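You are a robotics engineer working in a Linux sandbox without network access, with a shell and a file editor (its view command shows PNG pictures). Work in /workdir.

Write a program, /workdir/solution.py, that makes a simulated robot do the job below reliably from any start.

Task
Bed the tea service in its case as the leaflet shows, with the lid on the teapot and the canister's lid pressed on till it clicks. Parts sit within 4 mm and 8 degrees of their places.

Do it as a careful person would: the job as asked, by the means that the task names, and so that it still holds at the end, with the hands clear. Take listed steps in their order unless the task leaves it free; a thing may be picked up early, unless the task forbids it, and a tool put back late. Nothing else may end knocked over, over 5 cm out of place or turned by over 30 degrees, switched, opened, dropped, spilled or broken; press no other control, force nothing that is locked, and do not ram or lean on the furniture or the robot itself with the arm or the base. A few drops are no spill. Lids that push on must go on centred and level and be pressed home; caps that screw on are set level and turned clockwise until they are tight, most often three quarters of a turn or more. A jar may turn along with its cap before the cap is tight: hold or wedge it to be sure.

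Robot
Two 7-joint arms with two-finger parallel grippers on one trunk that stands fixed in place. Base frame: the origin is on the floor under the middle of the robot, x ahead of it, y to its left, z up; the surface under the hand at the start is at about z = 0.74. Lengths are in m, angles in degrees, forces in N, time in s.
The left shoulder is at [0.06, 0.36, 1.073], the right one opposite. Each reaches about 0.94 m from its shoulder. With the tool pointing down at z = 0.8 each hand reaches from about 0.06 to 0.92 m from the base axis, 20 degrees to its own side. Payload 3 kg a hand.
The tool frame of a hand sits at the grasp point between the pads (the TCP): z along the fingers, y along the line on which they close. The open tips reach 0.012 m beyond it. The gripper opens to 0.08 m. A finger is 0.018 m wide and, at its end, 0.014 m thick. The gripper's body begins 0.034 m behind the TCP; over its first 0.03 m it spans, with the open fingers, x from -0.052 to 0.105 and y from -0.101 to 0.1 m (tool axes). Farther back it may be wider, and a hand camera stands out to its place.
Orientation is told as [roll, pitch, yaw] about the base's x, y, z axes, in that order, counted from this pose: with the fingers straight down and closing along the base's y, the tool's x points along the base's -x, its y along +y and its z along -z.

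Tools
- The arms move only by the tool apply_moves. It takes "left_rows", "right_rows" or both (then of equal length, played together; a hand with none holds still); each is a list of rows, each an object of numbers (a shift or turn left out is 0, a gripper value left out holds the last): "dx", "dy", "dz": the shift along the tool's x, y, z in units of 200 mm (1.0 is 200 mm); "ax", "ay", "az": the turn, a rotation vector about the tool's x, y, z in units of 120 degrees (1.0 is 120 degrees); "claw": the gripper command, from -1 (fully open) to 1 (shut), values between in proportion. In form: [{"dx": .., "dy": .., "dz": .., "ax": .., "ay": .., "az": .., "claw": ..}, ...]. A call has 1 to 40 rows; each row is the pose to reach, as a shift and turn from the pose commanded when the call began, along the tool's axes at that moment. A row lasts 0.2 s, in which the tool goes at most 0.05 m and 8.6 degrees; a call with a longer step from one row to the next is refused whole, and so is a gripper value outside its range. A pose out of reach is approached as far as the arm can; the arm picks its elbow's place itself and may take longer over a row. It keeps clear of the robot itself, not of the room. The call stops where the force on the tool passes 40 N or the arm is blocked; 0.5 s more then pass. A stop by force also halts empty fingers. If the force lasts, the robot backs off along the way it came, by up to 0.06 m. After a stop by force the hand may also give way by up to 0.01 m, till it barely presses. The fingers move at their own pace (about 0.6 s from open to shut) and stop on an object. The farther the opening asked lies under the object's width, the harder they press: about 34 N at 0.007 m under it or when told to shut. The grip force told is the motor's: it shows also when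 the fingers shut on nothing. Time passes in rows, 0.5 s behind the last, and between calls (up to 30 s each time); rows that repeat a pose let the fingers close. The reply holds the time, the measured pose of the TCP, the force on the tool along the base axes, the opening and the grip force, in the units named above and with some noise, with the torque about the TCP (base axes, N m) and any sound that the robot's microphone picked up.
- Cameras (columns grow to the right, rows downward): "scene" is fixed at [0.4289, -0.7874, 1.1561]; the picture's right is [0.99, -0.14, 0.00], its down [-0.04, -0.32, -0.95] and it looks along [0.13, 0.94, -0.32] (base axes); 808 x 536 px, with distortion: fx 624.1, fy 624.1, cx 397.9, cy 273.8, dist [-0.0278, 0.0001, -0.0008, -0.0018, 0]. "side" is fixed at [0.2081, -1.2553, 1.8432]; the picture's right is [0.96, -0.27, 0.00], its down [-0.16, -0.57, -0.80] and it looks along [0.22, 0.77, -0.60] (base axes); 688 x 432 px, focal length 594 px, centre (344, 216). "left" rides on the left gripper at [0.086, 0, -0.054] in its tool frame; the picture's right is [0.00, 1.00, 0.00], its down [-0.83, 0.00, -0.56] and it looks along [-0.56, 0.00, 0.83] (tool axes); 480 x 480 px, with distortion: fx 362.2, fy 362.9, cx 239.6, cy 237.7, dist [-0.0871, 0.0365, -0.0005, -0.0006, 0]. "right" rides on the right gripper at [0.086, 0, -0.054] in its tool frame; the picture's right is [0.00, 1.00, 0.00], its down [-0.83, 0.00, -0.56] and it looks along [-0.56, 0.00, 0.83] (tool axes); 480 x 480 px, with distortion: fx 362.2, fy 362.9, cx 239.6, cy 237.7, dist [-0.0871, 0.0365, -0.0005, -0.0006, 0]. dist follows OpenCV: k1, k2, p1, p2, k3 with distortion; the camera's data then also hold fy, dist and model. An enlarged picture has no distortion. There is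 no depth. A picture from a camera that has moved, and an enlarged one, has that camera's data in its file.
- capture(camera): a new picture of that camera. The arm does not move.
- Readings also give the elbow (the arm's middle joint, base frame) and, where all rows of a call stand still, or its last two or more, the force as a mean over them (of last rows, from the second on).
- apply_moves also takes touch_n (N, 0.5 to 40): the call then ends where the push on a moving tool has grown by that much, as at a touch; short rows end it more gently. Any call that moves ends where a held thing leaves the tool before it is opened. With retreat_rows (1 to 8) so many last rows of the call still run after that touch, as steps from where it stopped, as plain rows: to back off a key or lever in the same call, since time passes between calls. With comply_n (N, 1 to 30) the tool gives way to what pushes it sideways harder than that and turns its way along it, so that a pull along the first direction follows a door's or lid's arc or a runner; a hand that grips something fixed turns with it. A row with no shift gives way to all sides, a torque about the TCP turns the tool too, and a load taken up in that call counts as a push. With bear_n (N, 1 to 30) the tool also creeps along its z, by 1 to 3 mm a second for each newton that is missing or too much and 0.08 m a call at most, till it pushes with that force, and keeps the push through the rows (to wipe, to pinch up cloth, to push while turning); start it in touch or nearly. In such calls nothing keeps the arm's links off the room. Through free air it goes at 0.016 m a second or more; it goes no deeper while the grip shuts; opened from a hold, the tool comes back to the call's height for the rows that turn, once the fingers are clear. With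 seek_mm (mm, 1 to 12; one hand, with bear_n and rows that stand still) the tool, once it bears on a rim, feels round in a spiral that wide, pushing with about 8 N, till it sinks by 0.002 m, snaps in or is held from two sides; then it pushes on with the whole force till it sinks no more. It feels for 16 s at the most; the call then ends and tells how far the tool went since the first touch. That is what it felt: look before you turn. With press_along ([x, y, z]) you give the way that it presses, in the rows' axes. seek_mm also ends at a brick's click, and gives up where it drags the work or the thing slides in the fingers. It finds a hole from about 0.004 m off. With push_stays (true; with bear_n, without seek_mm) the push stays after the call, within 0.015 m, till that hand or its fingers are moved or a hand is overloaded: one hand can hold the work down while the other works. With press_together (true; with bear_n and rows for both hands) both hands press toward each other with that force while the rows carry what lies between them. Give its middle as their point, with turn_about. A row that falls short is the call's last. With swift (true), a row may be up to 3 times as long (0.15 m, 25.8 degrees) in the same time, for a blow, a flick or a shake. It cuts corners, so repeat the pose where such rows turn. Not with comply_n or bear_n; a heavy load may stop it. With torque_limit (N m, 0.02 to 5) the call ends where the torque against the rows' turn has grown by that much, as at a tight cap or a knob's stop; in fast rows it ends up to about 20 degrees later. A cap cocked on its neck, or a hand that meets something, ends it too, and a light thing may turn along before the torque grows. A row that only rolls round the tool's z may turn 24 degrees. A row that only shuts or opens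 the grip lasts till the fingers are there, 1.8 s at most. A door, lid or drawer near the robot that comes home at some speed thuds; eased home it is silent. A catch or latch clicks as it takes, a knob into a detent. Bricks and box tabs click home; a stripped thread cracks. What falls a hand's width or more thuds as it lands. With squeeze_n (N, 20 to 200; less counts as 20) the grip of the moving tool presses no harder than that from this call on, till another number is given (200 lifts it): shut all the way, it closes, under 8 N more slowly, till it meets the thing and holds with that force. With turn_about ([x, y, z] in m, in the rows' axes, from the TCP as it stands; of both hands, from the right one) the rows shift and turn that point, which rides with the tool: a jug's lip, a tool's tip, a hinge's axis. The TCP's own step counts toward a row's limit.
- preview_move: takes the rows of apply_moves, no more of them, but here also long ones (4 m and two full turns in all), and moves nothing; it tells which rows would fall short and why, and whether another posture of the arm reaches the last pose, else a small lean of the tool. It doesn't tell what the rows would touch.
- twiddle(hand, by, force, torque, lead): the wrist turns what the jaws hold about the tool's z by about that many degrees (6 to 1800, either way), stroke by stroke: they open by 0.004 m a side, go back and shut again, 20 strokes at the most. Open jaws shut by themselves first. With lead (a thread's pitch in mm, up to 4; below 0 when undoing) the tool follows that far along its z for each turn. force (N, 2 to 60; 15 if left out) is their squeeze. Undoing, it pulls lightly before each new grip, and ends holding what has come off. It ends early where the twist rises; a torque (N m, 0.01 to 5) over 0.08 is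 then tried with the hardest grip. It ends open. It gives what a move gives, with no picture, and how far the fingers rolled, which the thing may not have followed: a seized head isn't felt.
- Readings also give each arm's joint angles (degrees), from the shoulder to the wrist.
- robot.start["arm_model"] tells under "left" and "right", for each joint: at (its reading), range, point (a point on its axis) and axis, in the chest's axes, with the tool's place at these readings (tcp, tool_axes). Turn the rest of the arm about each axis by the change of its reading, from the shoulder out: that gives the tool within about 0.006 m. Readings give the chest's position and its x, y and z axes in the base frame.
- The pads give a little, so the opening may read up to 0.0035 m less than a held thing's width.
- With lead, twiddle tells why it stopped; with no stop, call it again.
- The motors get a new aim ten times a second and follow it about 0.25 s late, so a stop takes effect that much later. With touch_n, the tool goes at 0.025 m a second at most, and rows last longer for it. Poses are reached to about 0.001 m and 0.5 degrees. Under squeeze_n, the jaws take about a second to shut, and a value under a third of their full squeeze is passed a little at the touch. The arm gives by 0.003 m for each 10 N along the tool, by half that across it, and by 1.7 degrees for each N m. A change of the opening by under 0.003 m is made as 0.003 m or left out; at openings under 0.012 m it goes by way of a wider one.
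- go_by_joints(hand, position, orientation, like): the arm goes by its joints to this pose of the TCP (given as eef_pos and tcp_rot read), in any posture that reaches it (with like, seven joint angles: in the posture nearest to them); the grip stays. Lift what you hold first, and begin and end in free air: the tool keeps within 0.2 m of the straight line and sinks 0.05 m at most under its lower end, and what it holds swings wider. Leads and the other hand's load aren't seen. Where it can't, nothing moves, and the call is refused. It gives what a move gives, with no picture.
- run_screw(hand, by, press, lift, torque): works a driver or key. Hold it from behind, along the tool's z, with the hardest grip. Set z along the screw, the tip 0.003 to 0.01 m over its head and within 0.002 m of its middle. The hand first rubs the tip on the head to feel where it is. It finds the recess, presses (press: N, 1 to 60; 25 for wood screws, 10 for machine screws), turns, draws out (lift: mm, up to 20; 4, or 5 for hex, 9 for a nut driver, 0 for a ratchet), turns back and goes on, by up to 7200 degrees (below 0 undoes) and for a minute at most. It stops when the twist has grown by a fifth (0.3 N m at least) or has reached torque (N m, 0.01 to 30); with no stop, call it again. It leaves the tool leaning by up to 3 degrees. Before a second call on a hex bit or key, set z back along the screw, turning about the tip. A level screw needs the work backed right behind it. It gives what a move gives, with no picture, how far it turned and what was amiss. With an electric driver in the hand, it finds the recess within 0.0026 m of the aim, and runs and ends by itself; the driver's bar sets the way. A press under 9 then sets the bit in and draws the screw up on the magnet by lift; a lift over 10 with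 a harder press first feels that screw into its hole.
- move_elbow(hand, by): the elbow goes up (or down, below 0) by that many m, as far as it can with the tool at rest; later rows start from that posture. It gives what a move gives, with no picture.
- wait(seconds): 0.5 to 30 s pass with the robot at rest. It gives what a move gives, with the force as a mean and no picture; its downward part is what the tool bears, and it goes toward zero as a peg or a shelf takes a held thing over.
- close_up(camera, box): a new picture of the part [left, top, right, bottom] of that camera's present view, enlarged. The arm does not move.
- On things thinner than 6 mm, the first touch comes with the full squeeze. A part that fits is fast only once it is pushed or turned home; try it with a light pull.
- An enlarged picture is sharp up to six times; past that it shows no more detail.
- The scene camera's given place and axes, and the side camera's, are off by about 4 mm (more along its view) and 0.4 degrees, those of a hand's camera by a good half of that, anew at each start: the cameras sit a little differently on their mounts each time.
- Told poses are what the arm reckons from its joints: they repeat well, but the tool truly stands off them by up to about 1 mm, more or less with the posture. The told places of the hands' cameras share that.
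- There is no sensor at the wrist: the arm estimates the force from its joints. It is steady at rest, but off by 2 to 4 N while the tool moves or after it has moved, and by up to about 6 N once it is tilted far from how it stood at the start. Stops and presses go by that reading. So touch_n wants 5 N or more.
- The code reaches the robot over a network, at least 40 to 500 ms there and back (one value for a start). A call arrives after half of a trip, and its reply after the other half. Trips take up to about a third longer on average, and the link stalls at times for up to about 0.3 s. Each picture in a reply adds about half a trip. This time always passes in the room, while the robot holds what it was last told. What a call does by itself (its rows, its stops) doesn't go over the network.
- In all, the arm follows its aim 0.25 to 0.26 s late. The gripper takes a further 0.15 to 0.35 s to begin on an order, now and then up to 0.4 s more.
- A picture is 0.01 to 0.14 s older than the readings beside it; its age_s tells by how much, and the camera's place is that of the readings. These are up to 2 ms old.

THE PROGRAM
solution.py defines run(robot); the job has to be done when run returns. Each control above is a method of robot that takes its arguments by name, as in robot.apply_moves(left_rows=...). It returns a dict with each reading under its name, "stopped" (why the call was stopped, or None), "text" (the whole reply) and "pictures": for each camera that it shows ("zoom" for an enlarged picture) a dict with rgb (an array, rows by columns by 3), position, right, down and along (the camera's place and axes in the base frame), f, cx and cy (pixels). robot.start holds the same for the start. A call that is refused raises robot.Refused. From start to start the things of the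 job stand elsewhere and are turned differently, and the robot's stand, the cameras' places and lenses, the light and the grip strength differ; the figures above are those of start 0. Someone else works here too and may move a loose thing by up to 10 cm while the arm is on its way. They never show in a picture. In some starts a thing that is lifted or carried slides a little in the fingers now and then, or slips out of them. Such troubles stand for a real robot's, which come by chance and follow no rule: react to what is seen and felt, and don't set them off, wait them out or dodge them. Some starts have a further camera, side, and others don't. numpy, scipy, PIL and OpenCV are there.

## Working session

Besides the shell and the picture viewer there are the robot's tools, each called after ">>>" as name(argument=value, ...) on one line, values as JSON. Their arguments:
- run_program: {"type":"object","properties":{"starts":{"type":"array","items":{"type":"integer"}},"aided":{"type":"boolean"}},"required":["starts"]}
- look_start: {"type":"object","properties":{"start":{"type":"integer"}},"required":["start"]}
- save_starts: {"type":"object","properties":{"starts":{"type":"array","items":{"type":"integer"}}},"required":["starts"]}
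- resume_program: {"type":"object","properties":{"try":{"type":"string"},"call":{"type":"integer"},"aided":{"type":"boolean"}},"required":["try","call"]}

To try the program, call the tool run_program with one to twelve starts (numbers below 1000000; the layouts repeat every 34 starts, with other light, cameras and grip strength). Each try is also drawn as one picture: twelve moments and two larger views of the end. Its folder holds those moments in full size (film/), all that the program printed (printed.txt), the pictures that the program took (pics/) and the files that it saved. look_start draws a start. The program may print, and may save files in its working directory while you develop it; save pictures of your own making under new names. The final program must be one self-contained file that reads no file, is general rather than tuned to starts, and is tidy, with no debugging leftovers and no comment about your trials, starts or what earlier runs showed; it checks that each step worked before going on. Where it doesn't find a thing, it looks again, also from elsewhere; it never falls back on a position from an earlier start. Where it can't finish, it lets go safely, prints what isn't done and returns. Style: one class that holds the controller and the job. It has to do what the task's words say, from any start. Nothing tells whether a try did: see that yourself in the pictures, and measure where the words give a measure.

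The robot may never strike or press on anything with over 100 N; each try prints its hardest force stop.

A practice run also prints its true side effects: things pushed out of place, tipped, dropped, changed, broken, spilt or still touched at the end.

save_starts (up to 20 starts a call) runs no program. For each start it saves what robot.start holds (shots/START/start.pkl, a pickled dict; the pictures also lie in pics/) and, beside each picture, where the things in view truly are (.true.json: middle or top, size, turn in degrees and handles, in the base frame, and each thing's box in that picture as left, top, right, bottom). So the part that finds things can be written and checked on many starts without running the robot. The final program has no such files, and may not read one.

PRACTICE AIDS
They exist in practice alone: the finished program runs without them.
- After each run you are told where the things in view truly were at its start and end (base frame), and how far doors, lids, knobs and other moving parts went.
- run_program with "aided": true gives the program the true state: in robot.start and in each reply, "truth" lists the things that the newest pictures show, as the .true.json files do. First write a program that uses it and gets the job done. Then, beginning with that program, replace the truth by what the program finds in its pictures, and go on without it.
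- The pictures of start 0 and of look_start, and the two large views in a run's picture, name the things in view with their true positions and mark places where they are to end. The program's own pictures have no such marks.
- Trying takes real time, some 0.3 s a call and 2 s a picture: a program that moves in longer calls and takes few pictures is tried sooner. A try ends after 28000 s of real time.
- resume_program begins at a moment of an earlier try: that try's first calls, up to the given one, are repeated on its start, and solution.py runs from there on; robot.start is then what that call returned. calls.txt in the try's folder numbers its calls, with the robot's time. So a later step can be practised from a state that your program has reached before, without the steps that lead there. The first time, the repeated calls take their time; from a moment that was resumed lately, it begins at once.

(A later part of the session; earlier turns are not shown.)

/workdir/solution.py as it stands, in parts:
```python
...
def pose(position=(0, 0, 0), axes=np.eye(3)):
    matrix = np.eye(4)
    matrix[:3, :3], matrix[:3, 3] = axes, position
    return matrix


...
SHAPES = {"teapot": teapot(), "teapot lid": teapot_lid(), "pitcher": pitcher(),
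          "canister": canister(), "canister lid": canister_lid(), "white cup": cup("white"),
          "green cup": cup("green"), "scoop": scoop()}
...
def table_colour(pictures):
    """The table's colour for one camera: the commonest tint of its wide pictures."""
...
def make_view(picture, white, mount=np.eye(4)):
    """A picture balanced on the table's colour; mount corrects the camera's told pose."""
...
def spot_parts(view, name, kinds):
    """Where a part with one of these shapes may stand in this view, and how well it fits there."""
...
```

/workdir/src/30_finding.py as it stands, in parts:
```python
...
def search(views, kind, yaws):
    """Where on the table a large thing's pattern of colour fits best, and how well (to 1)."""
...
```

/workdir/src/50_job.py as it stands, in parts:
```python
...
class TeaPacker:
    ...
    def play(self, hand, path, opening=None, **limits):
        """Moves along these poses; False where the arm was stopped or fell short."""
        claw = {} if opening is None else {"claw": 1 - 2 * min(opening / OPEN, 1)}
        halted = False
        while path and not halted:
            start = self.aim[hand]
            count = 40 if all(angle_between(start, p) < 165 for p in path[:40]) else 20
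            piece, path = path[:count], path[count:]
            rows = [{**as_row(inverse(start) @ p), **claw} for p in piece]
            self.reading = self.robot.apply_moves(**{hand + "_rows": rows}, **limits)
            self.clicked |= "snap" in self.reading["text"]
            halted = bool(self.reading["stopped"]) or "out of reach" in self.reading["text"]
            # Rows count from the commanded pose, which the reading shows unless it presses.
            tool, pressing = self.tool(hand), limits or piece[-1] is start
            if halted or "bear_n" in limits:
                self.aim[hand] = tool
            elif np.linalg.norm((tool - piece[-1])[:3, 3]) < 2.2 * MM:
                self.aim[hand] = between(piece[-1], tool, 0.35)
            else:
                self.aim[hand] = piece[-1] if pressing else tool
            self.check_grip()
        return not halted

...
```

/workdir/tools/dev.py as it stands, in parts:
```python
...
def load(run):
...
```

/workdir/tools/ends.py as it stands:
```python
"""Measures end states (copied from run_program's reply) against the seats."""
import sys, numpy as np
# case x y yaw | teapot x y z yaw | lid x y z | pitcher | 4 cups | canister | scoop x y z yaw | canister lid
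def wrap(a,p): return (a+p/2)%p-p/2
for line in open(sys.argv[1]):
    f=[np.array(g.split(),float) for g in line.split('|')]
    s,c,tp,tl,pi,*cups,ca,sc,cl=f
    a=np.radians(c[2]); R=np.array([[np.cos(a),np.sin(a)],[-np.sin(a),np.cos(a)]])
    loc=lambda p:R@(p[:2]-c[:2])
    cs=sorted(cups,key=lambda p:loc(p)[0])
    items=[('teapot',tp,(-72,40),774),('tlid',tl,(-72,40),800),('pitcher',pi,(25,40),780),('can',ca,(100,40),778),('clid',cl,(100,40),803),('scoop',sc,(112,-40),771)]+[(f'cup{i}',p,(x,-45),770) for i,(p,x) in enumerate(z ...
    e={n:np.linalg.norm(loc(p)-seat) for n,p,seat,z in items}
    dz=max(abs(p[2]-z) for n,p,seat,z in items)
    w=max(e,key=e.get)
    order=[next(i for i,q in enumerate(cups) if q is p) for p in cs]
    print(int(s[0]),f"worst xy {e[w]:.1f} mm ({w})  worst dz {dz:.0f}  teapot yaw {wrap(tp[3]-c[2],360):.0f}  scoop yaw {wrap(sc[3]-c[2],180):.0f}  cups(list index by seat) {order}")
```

>>> run_program(starts=[148,149,150,151,152,153,154,155,156,157])

```text
start 148: the program ran to its end; ended at 432 s after 249 calls; force stops 0; side effects: none; picture: runs/030_start148/film.png
truly, at the start (base frame, m): tea service case middle [0.544, -0.018, 0.756], turned -101.0 degrees; clay teapot middle [0.616, 0.274, 0.762], turned 68.0 degrees; clay teapot lid middle [0.751, -0.175, 0.751], turned -60.0 degrees; celadon pitcher middle [0.562, -0.444, 0.768], turned -162.0 degrees; tasting cup middle [0.737, 0.084, 0.758], turned 7.0 degrees; tasting cup middle [0.68, -0.26, 0.758], turned -71.0 degrees; tasting cup middle [0.77, -0.373, 0.758], turned 75.0 degrees; tasting cup middle [0.705, 0.265, 0.758], turned 89.0 degrees; sealed tea canister middle [0.463, -0.253, 0.766], turned 1.0 degrees; bamboo scoop middle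 [0.712, -0.087, 0.748], turned 41.0 degrees; tea canister lid middle [0.839, 0.008, 0.746], turned 7.0 degrees
truly, at the end (base frame, m): tea service case middle [0.544, -0.02, 0.756], turned -101.0 degrees; clay teapot middle [0.597, 0.044, 0.774], turned -102.0 degrees; clay teapot lid middle [0.597, 0.044, 0.8], turned -70.0 degrees; celadon pitcher middle [0.578, -0.053, 0.78], turned -113.0 degrees; tasting cup middle [0.489, -0.068, 0.77], turned -19.0 degrees; tasting cup middle [0.509, 0.04, 0.77], turned -96.0 degrees; tasting cup middle [0.499, -0.014, 0.77], turned 124.0 degrees; tasting cup middle [0.52, 0.094, 0.77], turned 109.0 degrees; sealed tea canister middle [0.564, -0.126, 0.778], turned 6.0 degrees; bamboo scoop middle [0.484, -0.123, 0.771], turned -101.0 degrees; tea canister lid middle [0.564, -0.126, 0.803], turned 27.0 degrees

start 149: the program ran to its end; ended at 356 s after 238 calls; force stops 0; side effects: none; picture: runs/030_start149/film.png
truly, at the start (base frame, m): tea service case middle [0.59, 0.15, 0.756], turned -90.0 degrees; clay teapot middle [0.648, 0.374, 0.762], turned -162.0 degrees; clay teapot lid middle [0.777, 0.252, 0.751], turned -138.0 degrees; celadon pitcher middle [0.497, -0.187, 0.768], turned 156.0 degrees; tasting cup middle [0.444, 0.301, 0.758], turned 72.0 degrees; tasting cup middle [0.753, 0.11, 0.758], turned -72.0 degrees; tasting cup middle [0.764, 0.04, 0.758], turned -165.0 degrees; tasting cup middle [0.358, 0.43, 0.758], turned -17.0 degrees; sealed tea canister middle [0.352, 0.009, 0.766], turned 162.0 degrees; bamboo scoop middle [0.411, 0.12, 0.748], turned -110.0 degrees; tea canister lid middle [0.611, 0.536, 0.746], turned 55.0 degrees
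truly, at the end (base frame, m): tea service case middle [0.591, 0.152, 0.756], turned -90.0 degrees; clay teapot middle [0.632, 0.225, 0.774], turned -89.0 degrees; clay teapot lid middle [0.631, 0.224, 0.8], turned 177.0 degrees; celadon pitcher middle [0.63, 0.127, 0.78], turned 171.0 degrees; tasting cup middle [0.546, 0.26, 0.77], turned 73.0 degrees; tasting cup middle [0.546, 0.151, 0.77], turned 16.0 degrees; tasting cup middle [0.546, 0.206, 0.77], turned -150.0 degrees; tasting cup middle [0.545, 0.095, 0.77], turned -47.0 degrees; sealed tea canister middle [0.631, 0.052, 0.778], turned 168.0 degrees; bamboo scoop middle [0.55, 0.04, 0.771], turned -90.0 degrees; tea canister lid middle [0.631, 0.052, 0.803], turned 8.0 degrees

start 150: the program ran to its end; ended at 550 s after 317 calls; force stops 0; side effects: none; picture: runs/030_start150/film.png
truly, at the start (base frame, m): tea service case middle [0.571, 0.146, 0.756], turned 71.0 degrees; clay teapot middle [0.619, 0.429, 0.762], turned 44.0 degrees; clay teapot lid middle [0.736, -0.264, 0.751], turned 69.0 degrees; celadon pitcher middle [0.799, 0.044, 0.768], turned 1.0 degrees; tasting cup middle [0.758, 0.306, 0.758], turned 79.0 degrees; tasting cup middle [0.462, -0.123, 0.758], turned 143.0 degrees; tasting cup middle [0.681, -0.154, 0.758], turned -137.0 degrees; tasting cup middle [0.749, 0.493, 0.758], turned 95.0 degrees; sealed tea canister middle [0.835, -0.066, 0.766], turned 50.0 degrees; bamboo scoop middle [0.826, 0.216, 0.748], turned 47.0 degrees; tea canister lid middle [0.743, 0.4, 0.746], turned 171.0 degrees
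truly, at the end (base frame, m): tea service case middle [0.571, 0.146, 0.756], turned 71.0 degrees; clay teapot middle [0.509, 0.091, 0.774], turned 71.0 degrees; clay teapot lid middle [0.51, 0.091, 0.8], turned 63.0 degrees; celadon pitcher middle [0.542, 0.183, 0.78], turned 72.0 degrees; tasting cup middle [0.632, 0.185, 0.77], turned 75.0 degrees; tasting cup middle [0.596, 0.081, 0.77], turned 139.0 degrees; tasting cup middle [0.614, 0.133, 0.77], turned -96.0 degrees; tasting cup middle [0.578, 0.03, 0.77], turned 61.0 degrees; sealed tea canister middle [0.566, 0.253, 0.778], turned -20.0 degrees; bamboo scoop middle [0.645, 0.239, 0.771], turned -109.0 degrees; tea canister lid middle [0.566, 0.253, 0.803], turned 137.0 degrees
Trying again: the canister slipped out of the fingers
Trying again: the canister slipped out of the fingers
Trying again: the canister slipped out of the fingers

start 151: the program ran to its end; ended at 379 s after 245 calls; force stops 0; side effects: none; picture: runs/030_start151/film.png
truly, at the start (base frame, m): tea service case middle [0.614, 0.003, 0.756], turned -91.0 degrees; clay teapot middle [0.428, 0.268, 0.762], turned 96.0 degrees; clay teapot lid middle [0.565, -0.207, 0.751], turned 129.0 degrees; celadon pitcher middle [0.8, -0.313, 0.768], turned -178.0 degrees; tasting cup middle [0.906, 0.24, 0.758], turned 54.0 degrees; tasting cup middle [0.777, -0.398, 0.758], turned -56.0 degrees; tasting cup middle [0.683, -0.315, 0.758], turned -165.0 degrees; tasting cup middle [0.402, -0.018, 0.758], turned 76.0 degrees; sealed tea canister middle [0.771, -0.07, 0.766], turned 127.0 degrees; bamboo scoop middle [0.726, 0.21, 0.748], turned -14.0 degrees; tea canister lid middle [0.561, 0.258, 0.746],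 turned 55.0 degrees
truly, at the end (base frame, m): tea service case middle [0.615, 0.001, 0.756], turned -91.0 degrees; clay teapot middle [0.656, 0.074, 0.774], turned -92.0 degrees; clay teapot lid middle [0.656, 0.073, 0.8], turned 128.0 degrees; celadon pitcher middle [0.654, -0.024, 0.78], turned -149.0 degrees; tasting cup middle [0.569, -0.055, 0.77], turned -172.0 degrees; tasting cup middle [0.571, 0.055, 0.77], turned -28.0 degrees; tasting cup middle [0.57, 0.0, 0.77], turned -121.0 degrees; tasting cup middle [0.571, 0.11, 0.77], turned 120.0 degrees; sealed tea canister middle [0.653, -0.1, 0.778], turned -173.0 degrees; bamboo scoop middle [0.572, -0.11, 0.771], turned 89.0 degrees; tea canister lid middle [0.653, -0.1, 0.803], turned 54.0 degrees

start 152: the program ran to its end; ended at 431 s after 269 calls; force stops 0; side effects: none; picture: runs/030_start152/film.png
truly, at the start (base frame, m): tea service case middle [0.557, -0.041, 0.756], turned 35.0 degrees; clay teapot middle [0.848, 0.288, 0.762], turned -176.0 degrees; clay teapot lid middle [0.782, 0.165, 0.751], turned 70.0 degrees; celadon pitcher middle [0.679, -0.303, 0.768], turned -56.0 degrees; tasting cup middle [0.65, 0.441, 0.758], turned 160.0 degrees; tasting cup middle [0.507, -0.307, 0.758], turned -151.0 degrees; tasting cup middle [0.755, -0.284, 0.758], turned -102.0 degrees; tasting cup middle [0.839, 0.035, 0.758], turned -142.0 degrees; sealed tea canister middle [0.786, -0.046, 0.766], turned 106.0 degrees; bamboo scoop middle [0.832, -0.177, 0.748], turned -65.0 degrees; tea canister lid middle [0.885, 0.176, 0.746], turned 98.0 degrees
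truly, at the end (base frame, m): tea service case middle [0.558, -0.04, 0.756], turned 35.0 degrees; clay teapot middle [0.475, -0.05, 0.774], turned 35.0 degrees; clay teapot lid middle [0.476, -0.05, 0.8], turned -16.0 degrees; celadon pitcher middle [0.555, 0.007, 0.78], turned -21.0 degrees; tasting cup middle [0.495, -0.139, 0.77], turned 91.0 degrees; tasting cup middle [0.586, -0.076, 0.77], turned -131.0 degrees; tasting cup middle [0.54, -0.108, 0.77], turned -81.0 degrees; tasting cup middle [0.631, -0.044, 0.77], turned -136.0 degrees; sealed tea canister middle [0.616, 0.05, 0.778], turned 141.0 degrees; bamboo scoop middle [0.673, -0.008, 0.771], turned 35.0 degrees; tea canister lid middle [0.616, 0.05, 0.803], turned 179.0 degrees

start 153: the program ran to its end; ended at 422 s after 273 calls; force stops 0; side effects: none; picture: runs/030_start153/film.png
truly, at the start (base frame, m): tea service case middle [0.644, 0.087, 0.756], turned -102.0 degrees; clay teapot middle [0.464, 0.33, 0.762], turned -160.0 degrees; clay teapot lid middle [0.573, -0.2, 0.751], turned -144.0 degrees; celadon pitcher middle [0.814, 0.037, 0.768], turned 8.0 degrees; tasting cup middle [0.792, 0.376, 0.758], turned -79.0 degrees; tasting cup middle [0.792, -0.119, 0.758], turned -14.0 degrees; tasting cup middle [0.535, -0.13, 0.758], turned 11.0 degrees; tasting cup middle [0.69, 0.488, 0.758], turned 39.0 degrees; sealed tea canister middle [0.678, -0.183, 0.766], turned 142.0 degrees; bamboo scoop middle [0.852, 0.222, 0.748], turned -50.0 degrees; tea canister lid middle [0.871, 0.325, 0.746], turned -124.0 degrees
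truly, at the end (base frame, m): tea service case middle [0.645, 0.089, 0.756], turned -102.0 degrees; clay teapot middle [0.699, 0.151, 0.774], turned -101.0 degrees; clay teapot lid middle [0.7, 0.15, 0.8], turned -126.0 degrees; celadon pitcher middle [0.678, 0.056, 0.78], turned 86.0 degrees; tasting cup middle [0.589, 0.043, 0.77], turned -76.0 degrees; tasting cup middle [0.6, 0.097, 0.77], turned 19.0 degrees; tasting cup middle [0.612, 0.151, 0.77], turned -2.0 degrees; tasting cup middle [0.625, 0.204, 0.77], turned 42.0 degrees; sealed tea canister middle [0.662, -0.018, 0.778], turned 160.0 degrees; bamboo scoop middle [0.581, -0.012, 0.771], turned 78.0 degrees; tea canister lid middle [0.662, -0.018, 0.803], turned 148.0 degrees

start 154: the program ran to its end; ended at 413 s after 250 calls; force stops 0; side effects: none; picture: runs/030_start154/film.png
truly, at the start (base frame, m): tea service case middle [0.478, 0.015, 0.756], turned 84.0 degrees; clay teapot middle [0.571, 0.236, 0.762], turned -170.0 degrees; clay teapot lid middle [0.682, -0.15, 0.751], turned -82.0 degrees; celadon pitcher middle [0.541, -0.208, 0.768], turned -178.0 degrees; tasting cup middle [0.674, 0.269, 0.758], turned 6.0 degrees; tasting cup middle [0.392, -0.265, 0.758], turned 25.0 degrees; tasting cup middle [0.729, -0.084, 0.758], turned -65.0 degrees; tasting cup middle [0.595, 0.337, 0.758], turned -175.0 degrees; sealed tea canister middle [0.657, -0.299, 0.766], turned -106.0 degrees; bamboo scoop middle [0.754, 0.219, 0.748], turned -139.0 degrees; tea canister lid middle [0.789, 0.055, 0.746], turned 155.0 degrees
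truly, at the end (base frame, m): tea service case middle [0.477, 0.016, 0.756], turned 84.0 degrees; clay teapot middle [0.43, -0.052, 0.774], turned 84.0 degrees; clay teapot lid middle [0.43, -0.05, 0.8], turned -43.0 degrees; celadon pitcher middle [0.441, 0.046, 0.78], turned -170.0 degrees; tasting cup middle [0.528, 0.068, 0.77], turned -45.0 degrees; tasting cup middle [0.517, -0.041, 0.77], turned 19.0 degrees; tasting cup middle [0.522, 0.013, 0.77], turned -101.0 degrees; tasting cup middle [0.511, -0.096, 0.77], turned 164.0 degrees; sealed tea canister middle [0.448, 0.121, 0.778], turned -52.0 degrees; bamboo scoop middle [0.529, 0.124, 0.771], turned 84.0 degrees; tea canister lid middle [0.448, 0.121, 0.803], turned -167.0 degrees
Trying again: the teapot is not where it was

start 155: the program ran to its end; ended at 361 s after 243 calls; force stops 0; side effects: none; picture: runs/030_start155/film.png
truly, at the start (base frame, m): tea service case middle [0.445, 0.08, 0.756], turned -95.0 degrees; clay teapot middle [0.628, 0.346, 0.762], turned -80.0 degrees; clay teapot lid middle [0.6, 0.024, 0.751], turned -110.0 degrees; celadon pitcher middle [0.803, -0.334, 0.768], turned 46.0 degrees; tasting cup middle [0.623, 0.097, 0.758], turned -174.0 degrees; tasting cup middle [0.67, -0.106, 0.758], turned 177.0 degrees; tasting cup middle [0.567, -0.342, 0.758], turned 156.0 degrees; tasting cup middle [0.724, 0.391, 0.758], turned -94.0 degrees; sealed tea canister middle [0.787, -0.01, 0.766], turned 109.0 degrees; bamboo scoop middle [0.516, -0.178, 0.748], turned 100.0 degrees; tea canister lid middle [0.723, 0.183, 0.746], turned -149.0 degrees
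truly, at the end (base frame, m): tea service case middle [0.445, 0.079, 0.756], turned -95.0 degrees; clay teapot middle [0.491, 0.149, 0.774], turned -94.0 degrees; clay teapot lid middle [0.491, 0.149, 0.8], turned -111.0 degrees; celadon pitcher middle [0.483, 0.051, 0.78], turned 72.0 degrees; tasting cup middle [0.396, 0.026, 0.77], turned -178.0 degrees; tasting cup middle [0.4, 0.081, 0.77], turned -128.0 degrees; tasting cup middle [0.404, 0.135, 0.77], turned 167.0 degrees; tasting cup middle [0.409, 0.191, 0.77], turned -99.0 degrees; sealed tea canister middle [0.476, -0.024, 0.778], turned 135.0 degrees; bamboo scoop middle [0.395, -0.029, 0.771], turned 85.0 degrees; tea canister lid middle [0.476, -0.024, 0.803], turned 117.0 degrees

start 156: the program ran to its end; ended at 398 s after 232 calls; force stops 0; side effects: none; picture: runs/030_start156/film.png
truly, at the start (base frame, m): tea service case middle [0.437, 0.017, 0.756], turned -42.0 degrees; clay teapot middle [0.499, 0.274, 0.762], turned 61.0 degrees; clay teapot lid middle [0.808, -0.293, 0.751], turned 6.0 degrees; celadon pitcher middle [0.763, -0.376, 0.768], turned -127.0 degrees; tasting cup middle [0.754, 0.101, 0.758], turned 46.0 degrees; tasting cup middle [0.682, -0.143, 0.758], turned -70.0 degrees; tasting cup middle [0.649, -0.249, 0.758], turned 10.0 degrees; tasting cup middle [0.704, 0.017, 0.758], turned -51.0 degrees; sealed tea canister middle [0.522, -0.358, 0.766], turned 65.0 degrees; bamboo scoop middle [0.768, -0.143, 0.748], turned -64.0 degrees; tea canister lid middle [0.694, 0.289, 0.746], turned 122.0 degrees
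truly, at the end (base frame, m): tea service case middle [0.437, 0.016, 0.756], turned -42.0 degrees; clay teapot middle [0.411, 0.095, 0.774], turned -43.0 degrees; clay teapot lid middle [0.412, 0.096, 0.8], turned 128.0 degrees; celadon pitcher middle [0.484, 0.028, 0.78], turned -65.0 degrees; tasting cup middle [0.449, -0.056, 0.77], turned -96.0 degrees; tasting cup middle [0.408, -0.019, 0.77], turned 42.0 degrees; tasting cup middle [0.368, 0.018, 0.77], turned 58.0 degrees; tasting cup middle [0.327, 0.056, 0.77], turned -63.0 degrees; sealed tea canister middle [0.538, -0.022, 0.778], turned 143.0 degrees; bamboo scoop middle [0.493, -0.089, 0.771], turned -43.0 degrees; tea canister lid middle [0.538, -0.022, 0.803], turned 109.0 degrees

start 157: the program ran to its end; ended at 425 s after 261 calls; force stops 0; side effects: none; picture: runs/030_start157/film.png
truly, at the start (base frame, m): tea service case middle [0.606, 0.015, 0.756], turned -8.0 degrees; clay teapot middle [0.747, 0.495, 0.762], turned 135.0 degrees; clay teapot lid middle [0.783, -0.204, 0.751], turned -158.0 degrees; celadon pitcher middle [0.614, -0.227, 0.768], turned 63.0 degrees; tasting cup middle [0.558, 0.17, 0.758], turned 42.0 degrees; tasting cup middle [0.615, -0.145, 0.758], turned 85.0 degrees; tasting cup middle [0.831, -0.097, 0.758], turned -80.0 degrees; tasting cup middle [0.712, 0.352, 0.758], turned -149.0 degrees; sealed tea canister middle [0.692, -0.337, 0.766], turned 29.0 degrees; bamboo scoop middle [0.852, -0.005, 0.748], turned 106.0 degrees; tea canister lid middle [0.656, 0.209, 0.746], turned -113.0 degrees
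truly, at the end (base frame, m): tea service case middle [0.608, 0.015, 0.756], turned -9.0 degrees; clay teapot middle [0.541, 0.065, 0.774], turned -12.0 degrees; clay teapot lid middle [0.542, 0.065, 0.8], turned -59.0 degrees; celadon pitcher middle [0.638, 0.05, 0.78], turned 10.0 degrees; tasting cup middle [0.658, -0.038, 0.77], turned -27.0 degrees; tasting cup middle [0.549, -0.022, 0.77], turned 151.0 degrees; tasting cup middle [0.603, -0.03, 0.77], turned -137.0 degrees; tasting cup middle [0.495, -0.012, 0.77], turned 173.0 degrees; sealed tea canister middle [0.712, 0.039, 0.778], turned 4.0 degrees; bamboo scoop middle [0.712, -0.041, 0.771], turned -9.0 degrees; tea canister lid middle [0.712, 0.039, 0.803], turned -78.0 degrees
Trying again: the canister lid is in the fingers' way
```

```bash
cd /workdir && cat > /tmp/e030.txt <<'E'
148|544 -20 -101|597 44 774 -102|597 44 800|578 -53 780|489 -68 770|509 40 770|499 -14 770|520 94 770|564 -126 778|484 -123 771 -101|564 -126 803
149|591 152 -90|632 225 774 -89|631 224 800|630 127 780|546 260 770|546 151 770|546 206 770|545 95 770|631 52 778|550 40 771 -90|631 52 803
150|571 146 71|509 91 774 71|510 91 800|542 183 780|632 185 770|596 81 770|614 133 770|578 30 770|566 253 778|645 239 771 -109|566 253 803
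151|615 1 -91|656 74 774 -92|656 73 800|654 -24 780|569 -55 770|571 55 770|570 0 770|571 110 770|653 -100 778|572 -110 771 89|653 -100 803
152|558 -40 35|475 -50 774 35|476 -50 800|555 7 780|495 -139 770|586 -76 770|540 -108 770|631 -44 770|616 50 778|673 -8 771 35|616 50 803
153|645 89 -102|699 151 774 -101|700 150 800|678 56 780|589 43 770|600 97 770|612 151 770|625 204 770|662 -18 778|581 -12 771 78|662 -18 803
154|477 16 84|430 -52 774 84|430 -50 800|441 46 780|528 68 770|517 -41 770|522 13 770|511 -96 770|448 121 778|529 124 771 84|448 121 803
155|445 79 -95|491 149 774 -94|491 149 800|483 51 780|396 26 770|400 81 770|404 135 770|409 191 770|476 -24 778|395 -29 771 85|476 -24 803
156|437 16 -42|411 95 774 -43|412 96 800|484 28 780|449 -56 770|408 -19 770|368 18 770|327 56 770|538 -22 778|493 -89 771 -43|538 -22 803
157|608 15 -9|541 65 774 -12|542 65 800|638 50 780|658 -38 770|549 -22 770|603 -30 770|495 -12 770|712 39 778|712 -41 771 -9|712 39 803
E
python tools/ends.py /tmp/e030.txt
echo; cat runs/02[89]_start*/printed.txt runs/030_start*/printed.txt | sort | uniq -c
echo "slips: $(cat runs/02[89]_start*/printed.txt runs/030_start*/printed.txt | grep -c slipped) in $(grep -l slipped runs/02[89]_start*/printed.txt runs/030_start*/printed.txt | wc -l) tries"
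for d in runs/02[89]_start* runs/030_start*; do cmp -s $d/solution.py solution.py || echo "differs $d"; done
grep -nE "open\(|pickle|imread|imwrite|truth|TODO|debug" solution.py; grep -c "^class " solution.py; awk 'length>100' solution.py | wc -l; python -m pyflakes solution.py 2>&1 | head
```

```text
148 worst xy 1.1 mm (cup1)  worst dz 0  teapot yaw -1  scoop yaw 0  cups(list index by seat) [3, 1, 2, 0]
149 worst xy 1.4 mm (teapot)  worst dz 0  teapot yaw 1  scoop yaw 0  cups(list index by seat) [0, 2, 1, 3]
150 worst xy 0.9 mm (cup0)  worst dz 0  teapot yaw 0  scoop yaw 0  cups(list index by seat) [3, 1, 2, 0]
151 worst xy 1.7 mm (teapot)  worst dz 0  teapot yaw -1  scoop yaw 0  cups(list index by seat) [3, 1, 2, 0]
152 worst xy 1.8 mm (teapot)  worst dz 0  teapot yaw 0  scoop yaw 0  cups(list index by seat) [0, 2, 1, 3]
153 worst xy 1.6 mm (scoop)  worst dz 0  teapot yaw 1  scoop yaw 0  cups(list index by seat) [3, 2, 1, 0]
154 worst xy 1.5 mm (pitcher)  worst dz 0  teapot yaw 0  scoop yaw 0  cups(list index by seat) [3, 1, 2, 0]
155 worst xy 1.8 mm (teapot)  worst dz 0  teapot yaw 1  scoop yaw 0  cups(list index by seat) [3, 2, 1, 0]
156 worst xy 2.7 mm (tlid)  worst dz 0  teapot yaw -1  scoop yaw -1  cups(list index by seat) [3, 2, 1, 0]
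157 worst xy 2.3 mm (teapot)  worst dz 0  teapot yaw -3  scoop yaw 0  cups(list index by seat) [3, 1, 2, 0]

      2 Trying again: the canister is in the fingers' way
      2 Trying again: the canister is not where it was
      1 Trying again: the canister lid is in the fingers' way
      6 Trying again: the canister slipped out of the fingers
      2 Trying again: the green cup is not where it was
      2 Trying again: the green cup slipped out of the fingers
      1 Trying again: the pitcher slipped out of the fingers
      1 Trying again: the scoop is not where it was
      1 Trying again: the scoop slipped out of the fingers
      5 Trying again: the teapot is not where it was
      1 Trying again: the white cup slipped out of the fingers
slips: 11 in 7 tries
1
0
python3.13: No module named pyflakes
```

View /workdir/runs/030_start150/film.png

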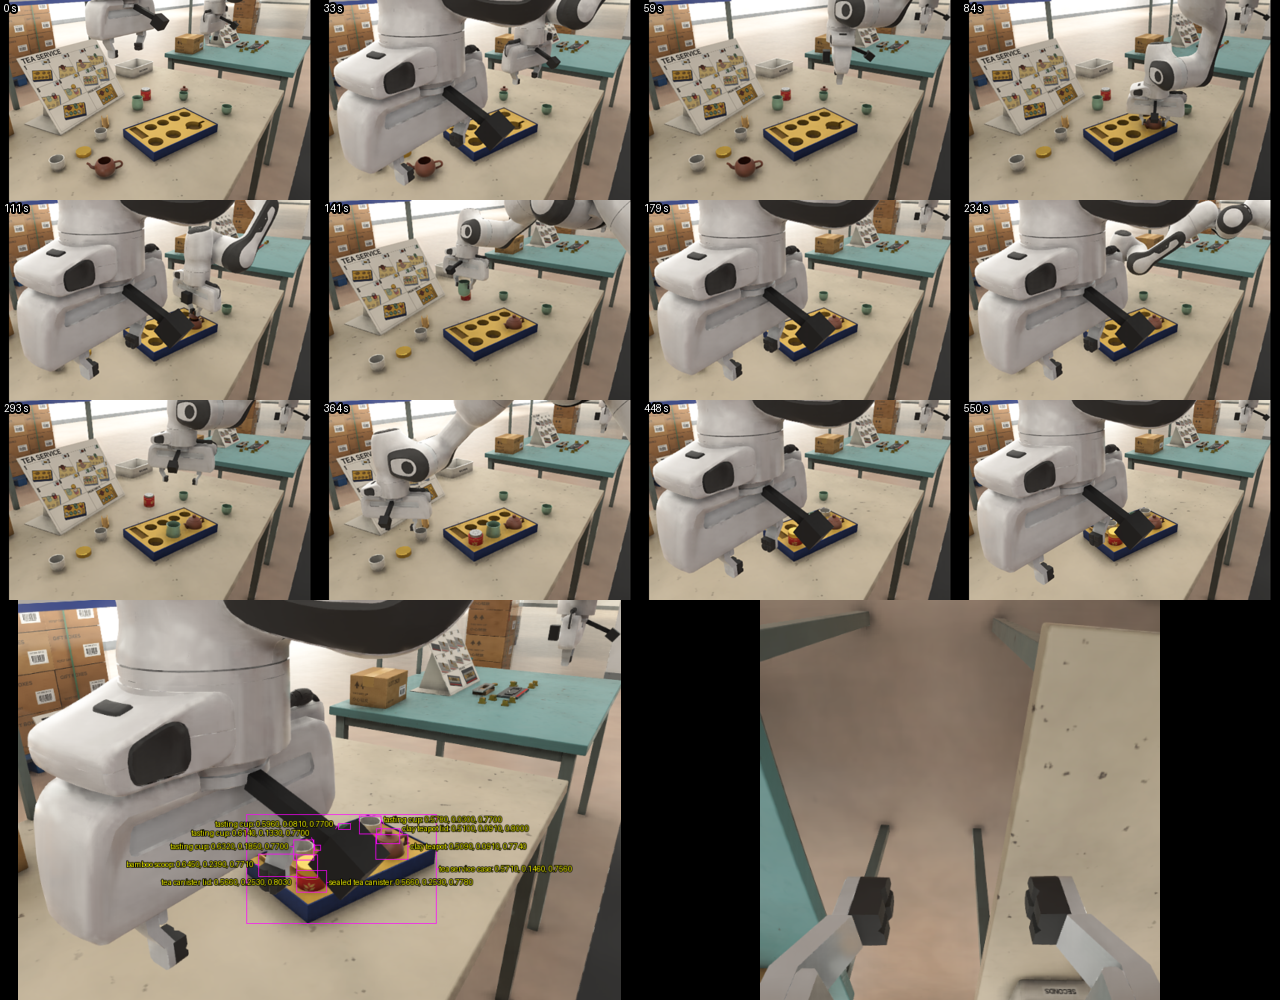

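```bash
cd /workdir && cat > tools/strip.py <<'E'
import cv2,numpy as np,glob,json,sys,os
run,a,b=sys.argv[1],int(sys.argv[2]),int(sys.argv[3])
ims=[]
for f in sorted(glob.glob(f'runs/{run}/pics/*.png')):
    n=int(os.path.basename(f)[:3])
    if a<=n<=b:
        im=cv2.resize(cv2.imread(f),(256,256)); j=json.load(open(f[:-4]+'.json'))
        pitch=np.degrees(np.arccos(-j['along'][2]))
        cv2.putText(im,f"{n} {np.round(j['position'],2).tolist()} {pitch:.0f}",(3,14),0,0.42,(255,255,255),1); ims.append(im)
while len(ims)%6: ims.append(np.zeros((256,256,3),np.uint8))
cv2.imwrite('view/strip.png',np.vstack([np.hstack(ims[i:i+6]) for i in range(0,len(ims),6)]))
print(len(ims))
E
python tools/strip.py 030_start150 108 190; sed -n 92,175p runs/030_start150/calls.txt | tr '\n' ';' | sed 's/apply_moves/m/g; s/capture/C/g'
```

```text
24
92 168.3 s m;93 171.3 s m;94 172.9 s m;95 174.1 s m;96 174.2 s C;97 175.4 s m;98 179.3 s m;99 184.1 s m;100 185.9 s m;101 186.0 s C;102 186.9 s m;103 190.9 s m;104 191.0 s C;105 192.8 s m;106 194.3 s m;107 199.0 s m;108 200.0 s m;109 200.1 s C;110 205.7 s m;111 207.1 s m;112 207.2 s C;113 208.1 s m;114 212.1 s m;115 212.2 s C;116 214.1 s m;117 215.5 s m;118 220.2 s m;119 221.6 s m;120 221.7 s C;121 227.3 s m;122 228.3 s m;123 228.4 s C;124 229.5 s m;125 233.6 s m;126 233.7 s C;127 235.7 s m;128 237.1 s m;129 237.2 s C;130 238.9 s m;131 239.8 s m;132 245.8 s m;133 248.4 s m;134 248.5 s C;135 250.6 s m;136 250.7 s C;137 254.6 s m;138 259.4 s m;139 259.5 s C;140 261.8 s m;141 261.9 s C;142 270.2 s m;143 270.3 s C;144 273.6 s m;145 273.7 s C;146 277.1 s m;147 277.2 s C;148 283.4 s m;149 288.0 s m;150 289.4 s m;151 289.5 s C;152 293.3 s m;153 293.4 s C;154 297.1 s m;155 297.2 s C;156 301.7 s m;157 307.9 s m;158 308.0 s C;159 308.9 s m;160 312.9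 s m;161 313.0 s C;162 314.9 s m;163 316.3 s m;164 316.4 s C;165 317.7 s m;166 317.8 s C;167 320.9 s m;168 325.1 s m;169 326.4 s m;170 327.6 s m;171 328.7 s m;172 334.9 s m;173 340.6 s m;174 340.8 s C;175 341.8 s m;
```

View /workdir/view/strip.png

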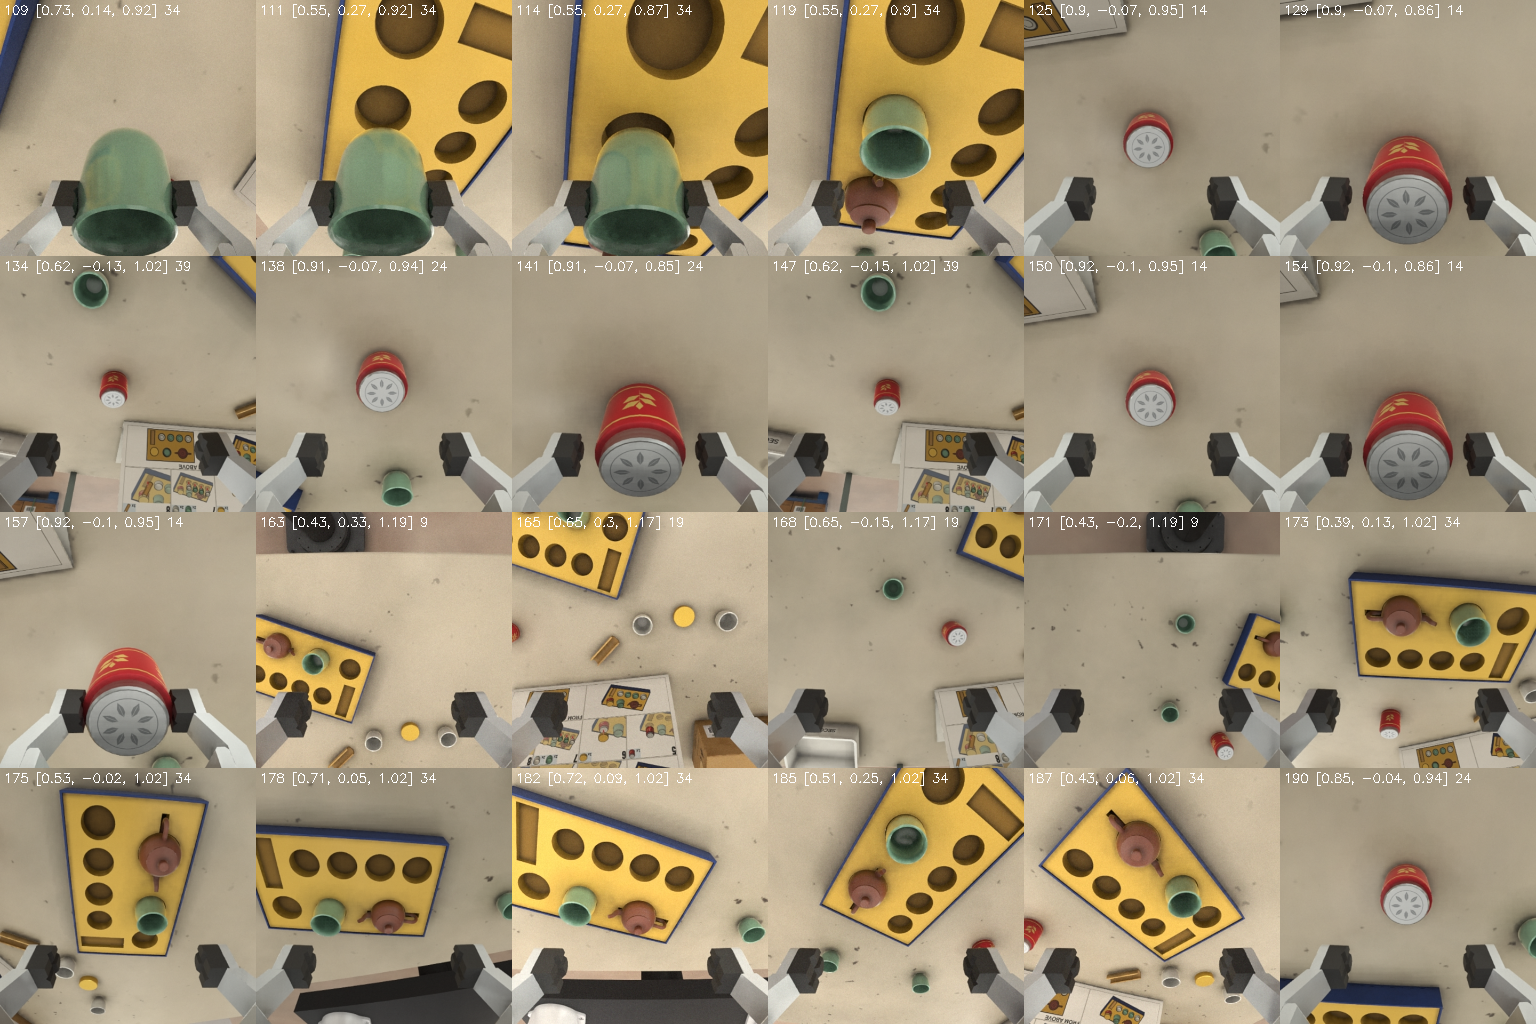

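```bash
cd /workdir && python - <<'E'
import glob,re
rows=[]
for f in sorted(glob.glob('runs/0[12]*/log.txt')):
    run=int(f[5:8])
    if run<15 or run in (24,25,26,27): continue
    L=open(f).read().split('\n')
    for i,l in enumerate(L):
        m=re.search(r'plan: == step 3 canister at .* polar \[(.*?)\]',l)
        if m:
            pol=[float(x) for x in m.group(1).split(',')]
            nxt=[]
            for k in L[i+1:i+14]:
                if 'plan:' in k: break
                if 'follow_held' in k or 'slipped' in k: nxt.append(re.sub(r'.*canister (q\S+ t\S+ chg\[.*?\]).*?(TRUEIN\[.*?\])? (w\S+)',r'\1 \2 \3',k)[:70])
            rows.append((pol[5],pol[0],f[5:-8],nxt[:2], any('slipped' in k for k in nxt)))
import collections
c=collections.Counter((r[0],r[4]) for r in rows); print(sorted(c.items()))
for r in sorted(rows):
    if r[0] or r[4]: print(r)
E
```

```text
[((-8.0, False), 1), ((0.0, False), 68), ((0.0, True), 3), ((10.0, False), 2), ((20.0, False), 4), ((30.0, False), 2)]
(-8.0, 0.81, '021_start19', ['q0.78 t0.5 chg[2.0, 0.3, -0.5] TRUEIN[3.0, 1.0, 16.0] w0.0465', 'q0.80 t0.6 chg[0.3, -0.0, -0.4] TRUEIN[4.0, -0.0, 16.0] w0.0465'], False)
(0.0, 0.5, '020_start8', ['q0.97 t0.3 chg[1.0, 0.6, -1.0] TRUEIN[-0.0, 0.0, 17.0] w0.0471', 'Trying again: the canister slipped out of the fingers'], True)
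(0.0, 0.51, '020_start8', ['q0.99 t0.2 chg[0.6, 0.5, -1.1] TRUEIN[-0.0, -0.0, 16.0] w0.0468', 'Trying again: the canister slipped out of the fingers'], True)
(0.0, 0.76, '020_start14', ['Trying again: the canister slipped out of the fingers'], True)
(10.0, 0.8, '023_start117', ['q0.98 t0.2 chg[0.6, -0.3, -0.5]  w0.0466', 'q0.98 t0.1 chg[0.1, -0.1, -0.3]  w0.0466'], False)
(10.0, 0.8, '023_start121', ['q0.97 t0.5 chg[0.0, -0.4, -0.5]  w0.0469', 'q0.95 t0.1 chg[-0.5, 0.6, -0.0]  w0.0469'], False)
(20.0, 0.83, '016_start31', ['q0.95 t0.2 chg[-0.2, 0.2, -0.7] TRUEIN[-6.0, -1.0, 16.0] w0.0466', 'q0.93 t0.2 chg[0.1, -0.4, 0.6] TRUEIN[-7.0, -0.0, 17.0] w0.0466'], False)
(20.0, 0.83, '018_start31', ['q0.94 t0.1 chg[0.7, 0.5, -0.5] TRUEIN[-6.0, -0.0, 16.0] w0.0466', 'q0.94 t0.2 chg[-1.0, -0.5, -0.3] TRUEIN[-6.0, -0.0, 17.0] w0.0466'], False)
(20.0, 0.83, '020_start14', ['q0.94 t0.0 chg[0.5, -0.6, -0.5] TRUEIN[-6.0, -1.0, 17.0] w0.0468', 'q0.92 t0.1 chg[0.4, 0.7, 0.1] TRUEIN[-6.0, -0.0, 18.0] w0.0468'], False)
(20.0, 0.83, '023_start116', ['q0.96 t0.0 chg[1.0, 0.0, -0.7]  w0.0469', 'q0.97 t0.2 chg[0.5, 0.3, 0.1]  w0.0469'], False)
(30.0, 0.87, '020_start7', ['q0.91 t0.1 chg[0.2, -0.4, 0.1] TRUEIN[-9.0, -1.0, 15.0] w0.0464', 'q0.88 t0.2 chg[-0.6, 0.2, -0.4] TRUEIN[-10.0, 0.0, 15.0] w0.0464'], False)
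(30.0, 0.87, '022_start109', ['q0.94 t0.1 chg[0.7, 0.4, -0.6]  w0.0466', 'q0.90 t0.2 chg[-0.0, -0.0, 0.7]  w0.0466'], False)
```

```bash
cd /workdir && python tools/strip.py 028_start133 105 215; sed -n 88,185p runs/028_start133/calls.txt | tr '\n' ';' | sed 's/apply_moves/m/g; s/capture/C/g'
```

```text
36
88 186.4 s C;89 189.3 s m;90 193.5 s m;91 194.0 s C;92 197.3 s m;93 197.8 s C;94 199.1 s m;95 203.5 s m;96 204.0 s C;97 205.9 s m;98 208.6 s m;99 209.1 s C;100 213.6 s m;101 214.0 s C;102 220.7 s m;103 224.0 s m;104 224.4 s C;105 230.1 s m;106 230.4 s C;107 231.8 s m;108 236.1 s m;109 236.6 s C;110 237.9 s m;111 238.3 s C;112 240.8 s m;113 242.5 s m;114 243.0 s C;115 245.0 s m;116 246.1 s m;117 251.4 s m;118 254.5 s m;119 255.0 s C;120 257.7 s m;121 258.1 s C;122 262.5 s m;123 267.5 s m;124 268.0 s C;125 270.8 s m;126 271.1 s C;127 280.1 s m;128 280.6 s C;129 284.8 s m;130 285.3 s C;131 289.5 s m;132 289.9 s C;133 295.2 s m;134 297.2 s m;135 302.1 s m;136 304.3 s m;137 304.8 s C;138 309.0 s m;139 309.4 s C;140 313.6 s m;141 313.9 s C;142 319.8 s m;143 322.5 s go_by_joints;144 328.4 s m;145 328.9 s C;146 331.1 s m;147 335.4 s m;148 335.9 s C;149 338.2 s m;150 340.1 s m;151 340.7 s C;152 345.3 s m;153 345.8 s C;154 349.2 s m;155 349.6 s C;156 350.9 s m;157 354.3 s m;158 356.0 s m;159 357.5 s m;160 357.9 s C;161 359.5 s m;162 365.6 s m;163 371.7 s m;164 372.2 s C;165 373.6 s m;166 377.9 s m;167 378.3 s C;168 380.6 s m;169 382.4 s m;170 382.8 s C;171 385.6 s m;172 386.0 s C;173 387.8 s m;174 388.2 s C;175 389.6 s m;176 392.3 s m;177 394.1 s m;178 395.4 s m;179 397.2 s m;180 398.3 s m;181 400.3 s m;182 403.6 s m;183 404.8 s m;184 406.1 s m;185 407.7 s m;
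```

View /workdir/view/strip.png

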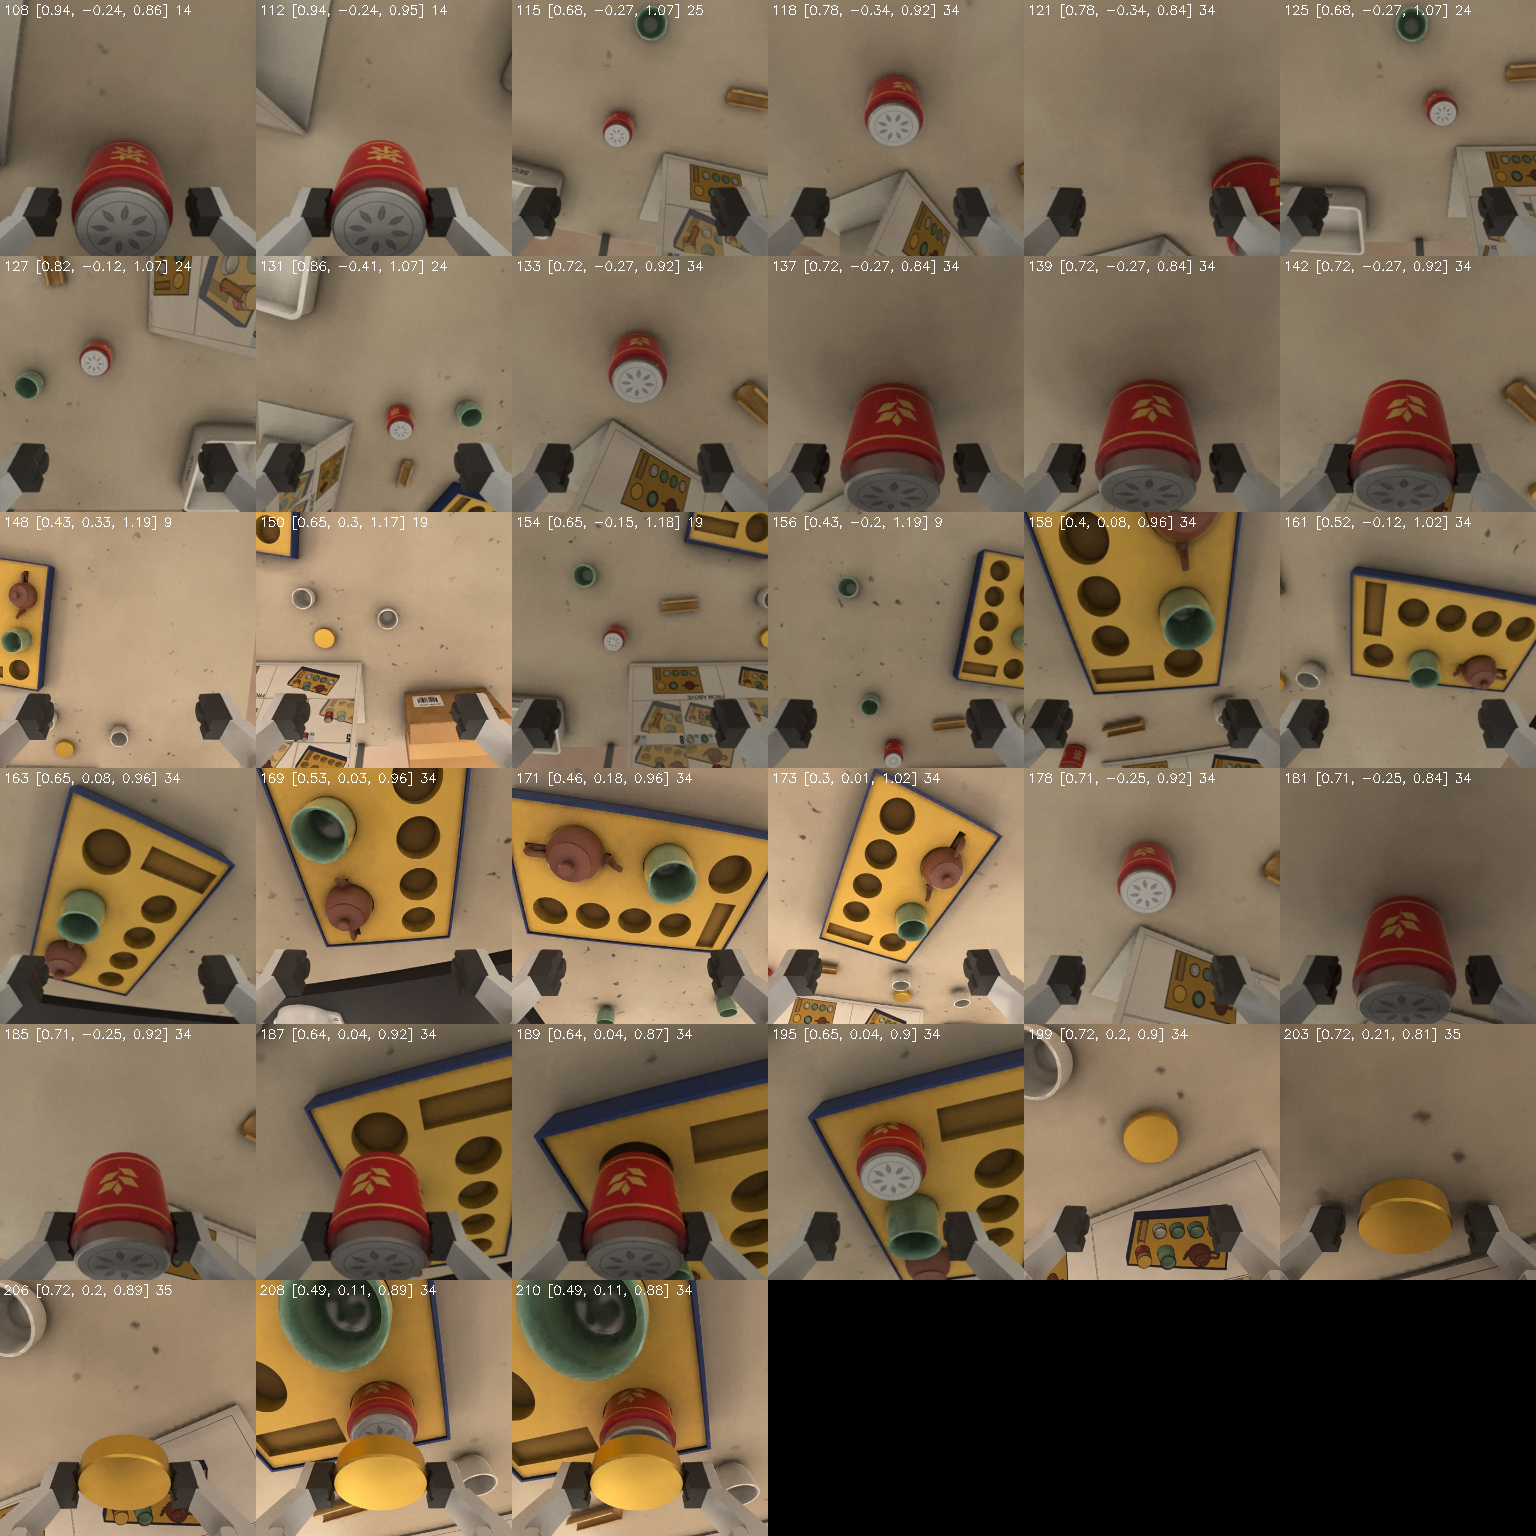

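```bash
cd /workdir && OMP_NUM_THREADS=1 python - <<'E'
import cv2,numpy as np,glob,json,os
from solution import *
run='030_start157'
def pic(f):
    j=json.load(open(f[:-4]+'.json')); j['rgb']=cv2.imread(f)[...,::-1].copy(); return j
fs=sorted(glob.glob(f'runs/{run}/pics/*_left.png'))
w=table_colour([pic(f) for f in fs[:3]])
for f in fs:
    n=int(os.path.basename(f)[:3])
    if 120<n<200:
        v=make_view(pic(f),w)
        ps=[p for p in sorted(spot_parts(v,'canister lid',[SHAPES['canister lid']]),key=lambda p:-p.score)[:1] if p.score>0.5]
        if ps: print(n,np.round(v.camera[:3,3],2),np.round(ps[0].pose[:2,3],3),round(ps[0].score,2))
E
cmp solution.py runs/030_start157/solution.py && cmp solution.py runs/028_start124/solution.py && echo "delivered = tested"; grep -l "Not done\|Not confirmed\|Stopped" runs/02[89]_start*/printed.txt runs/030_start*/printed.txt | wc -l; grep -n "^import\|^from\|^class\|^def run" solution.py
```

```text
124 [0.69 0.28 0.89] [0.653 0.209] 0.91
130 [0.51 0.25 1.07] [0.69  0.155] 0.89
132 [0.67 0.24 0.89] [0.689 0.156] 0.84
136 [0.67 0.24 0.81] [0.689 0.157] 0.91
delivered = tested
0
10:import contextlib
11:import itertools
12:import math
13:from types import SimpleNamespace as Record
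15:import cv2
16:import numpy as np
17:from scipy import ndimage
18:from scipy.optimize import least_squares
19:from scipy.spatial.transform import Rotation
872:class TeaPacker:
1636:def run(robot):
```

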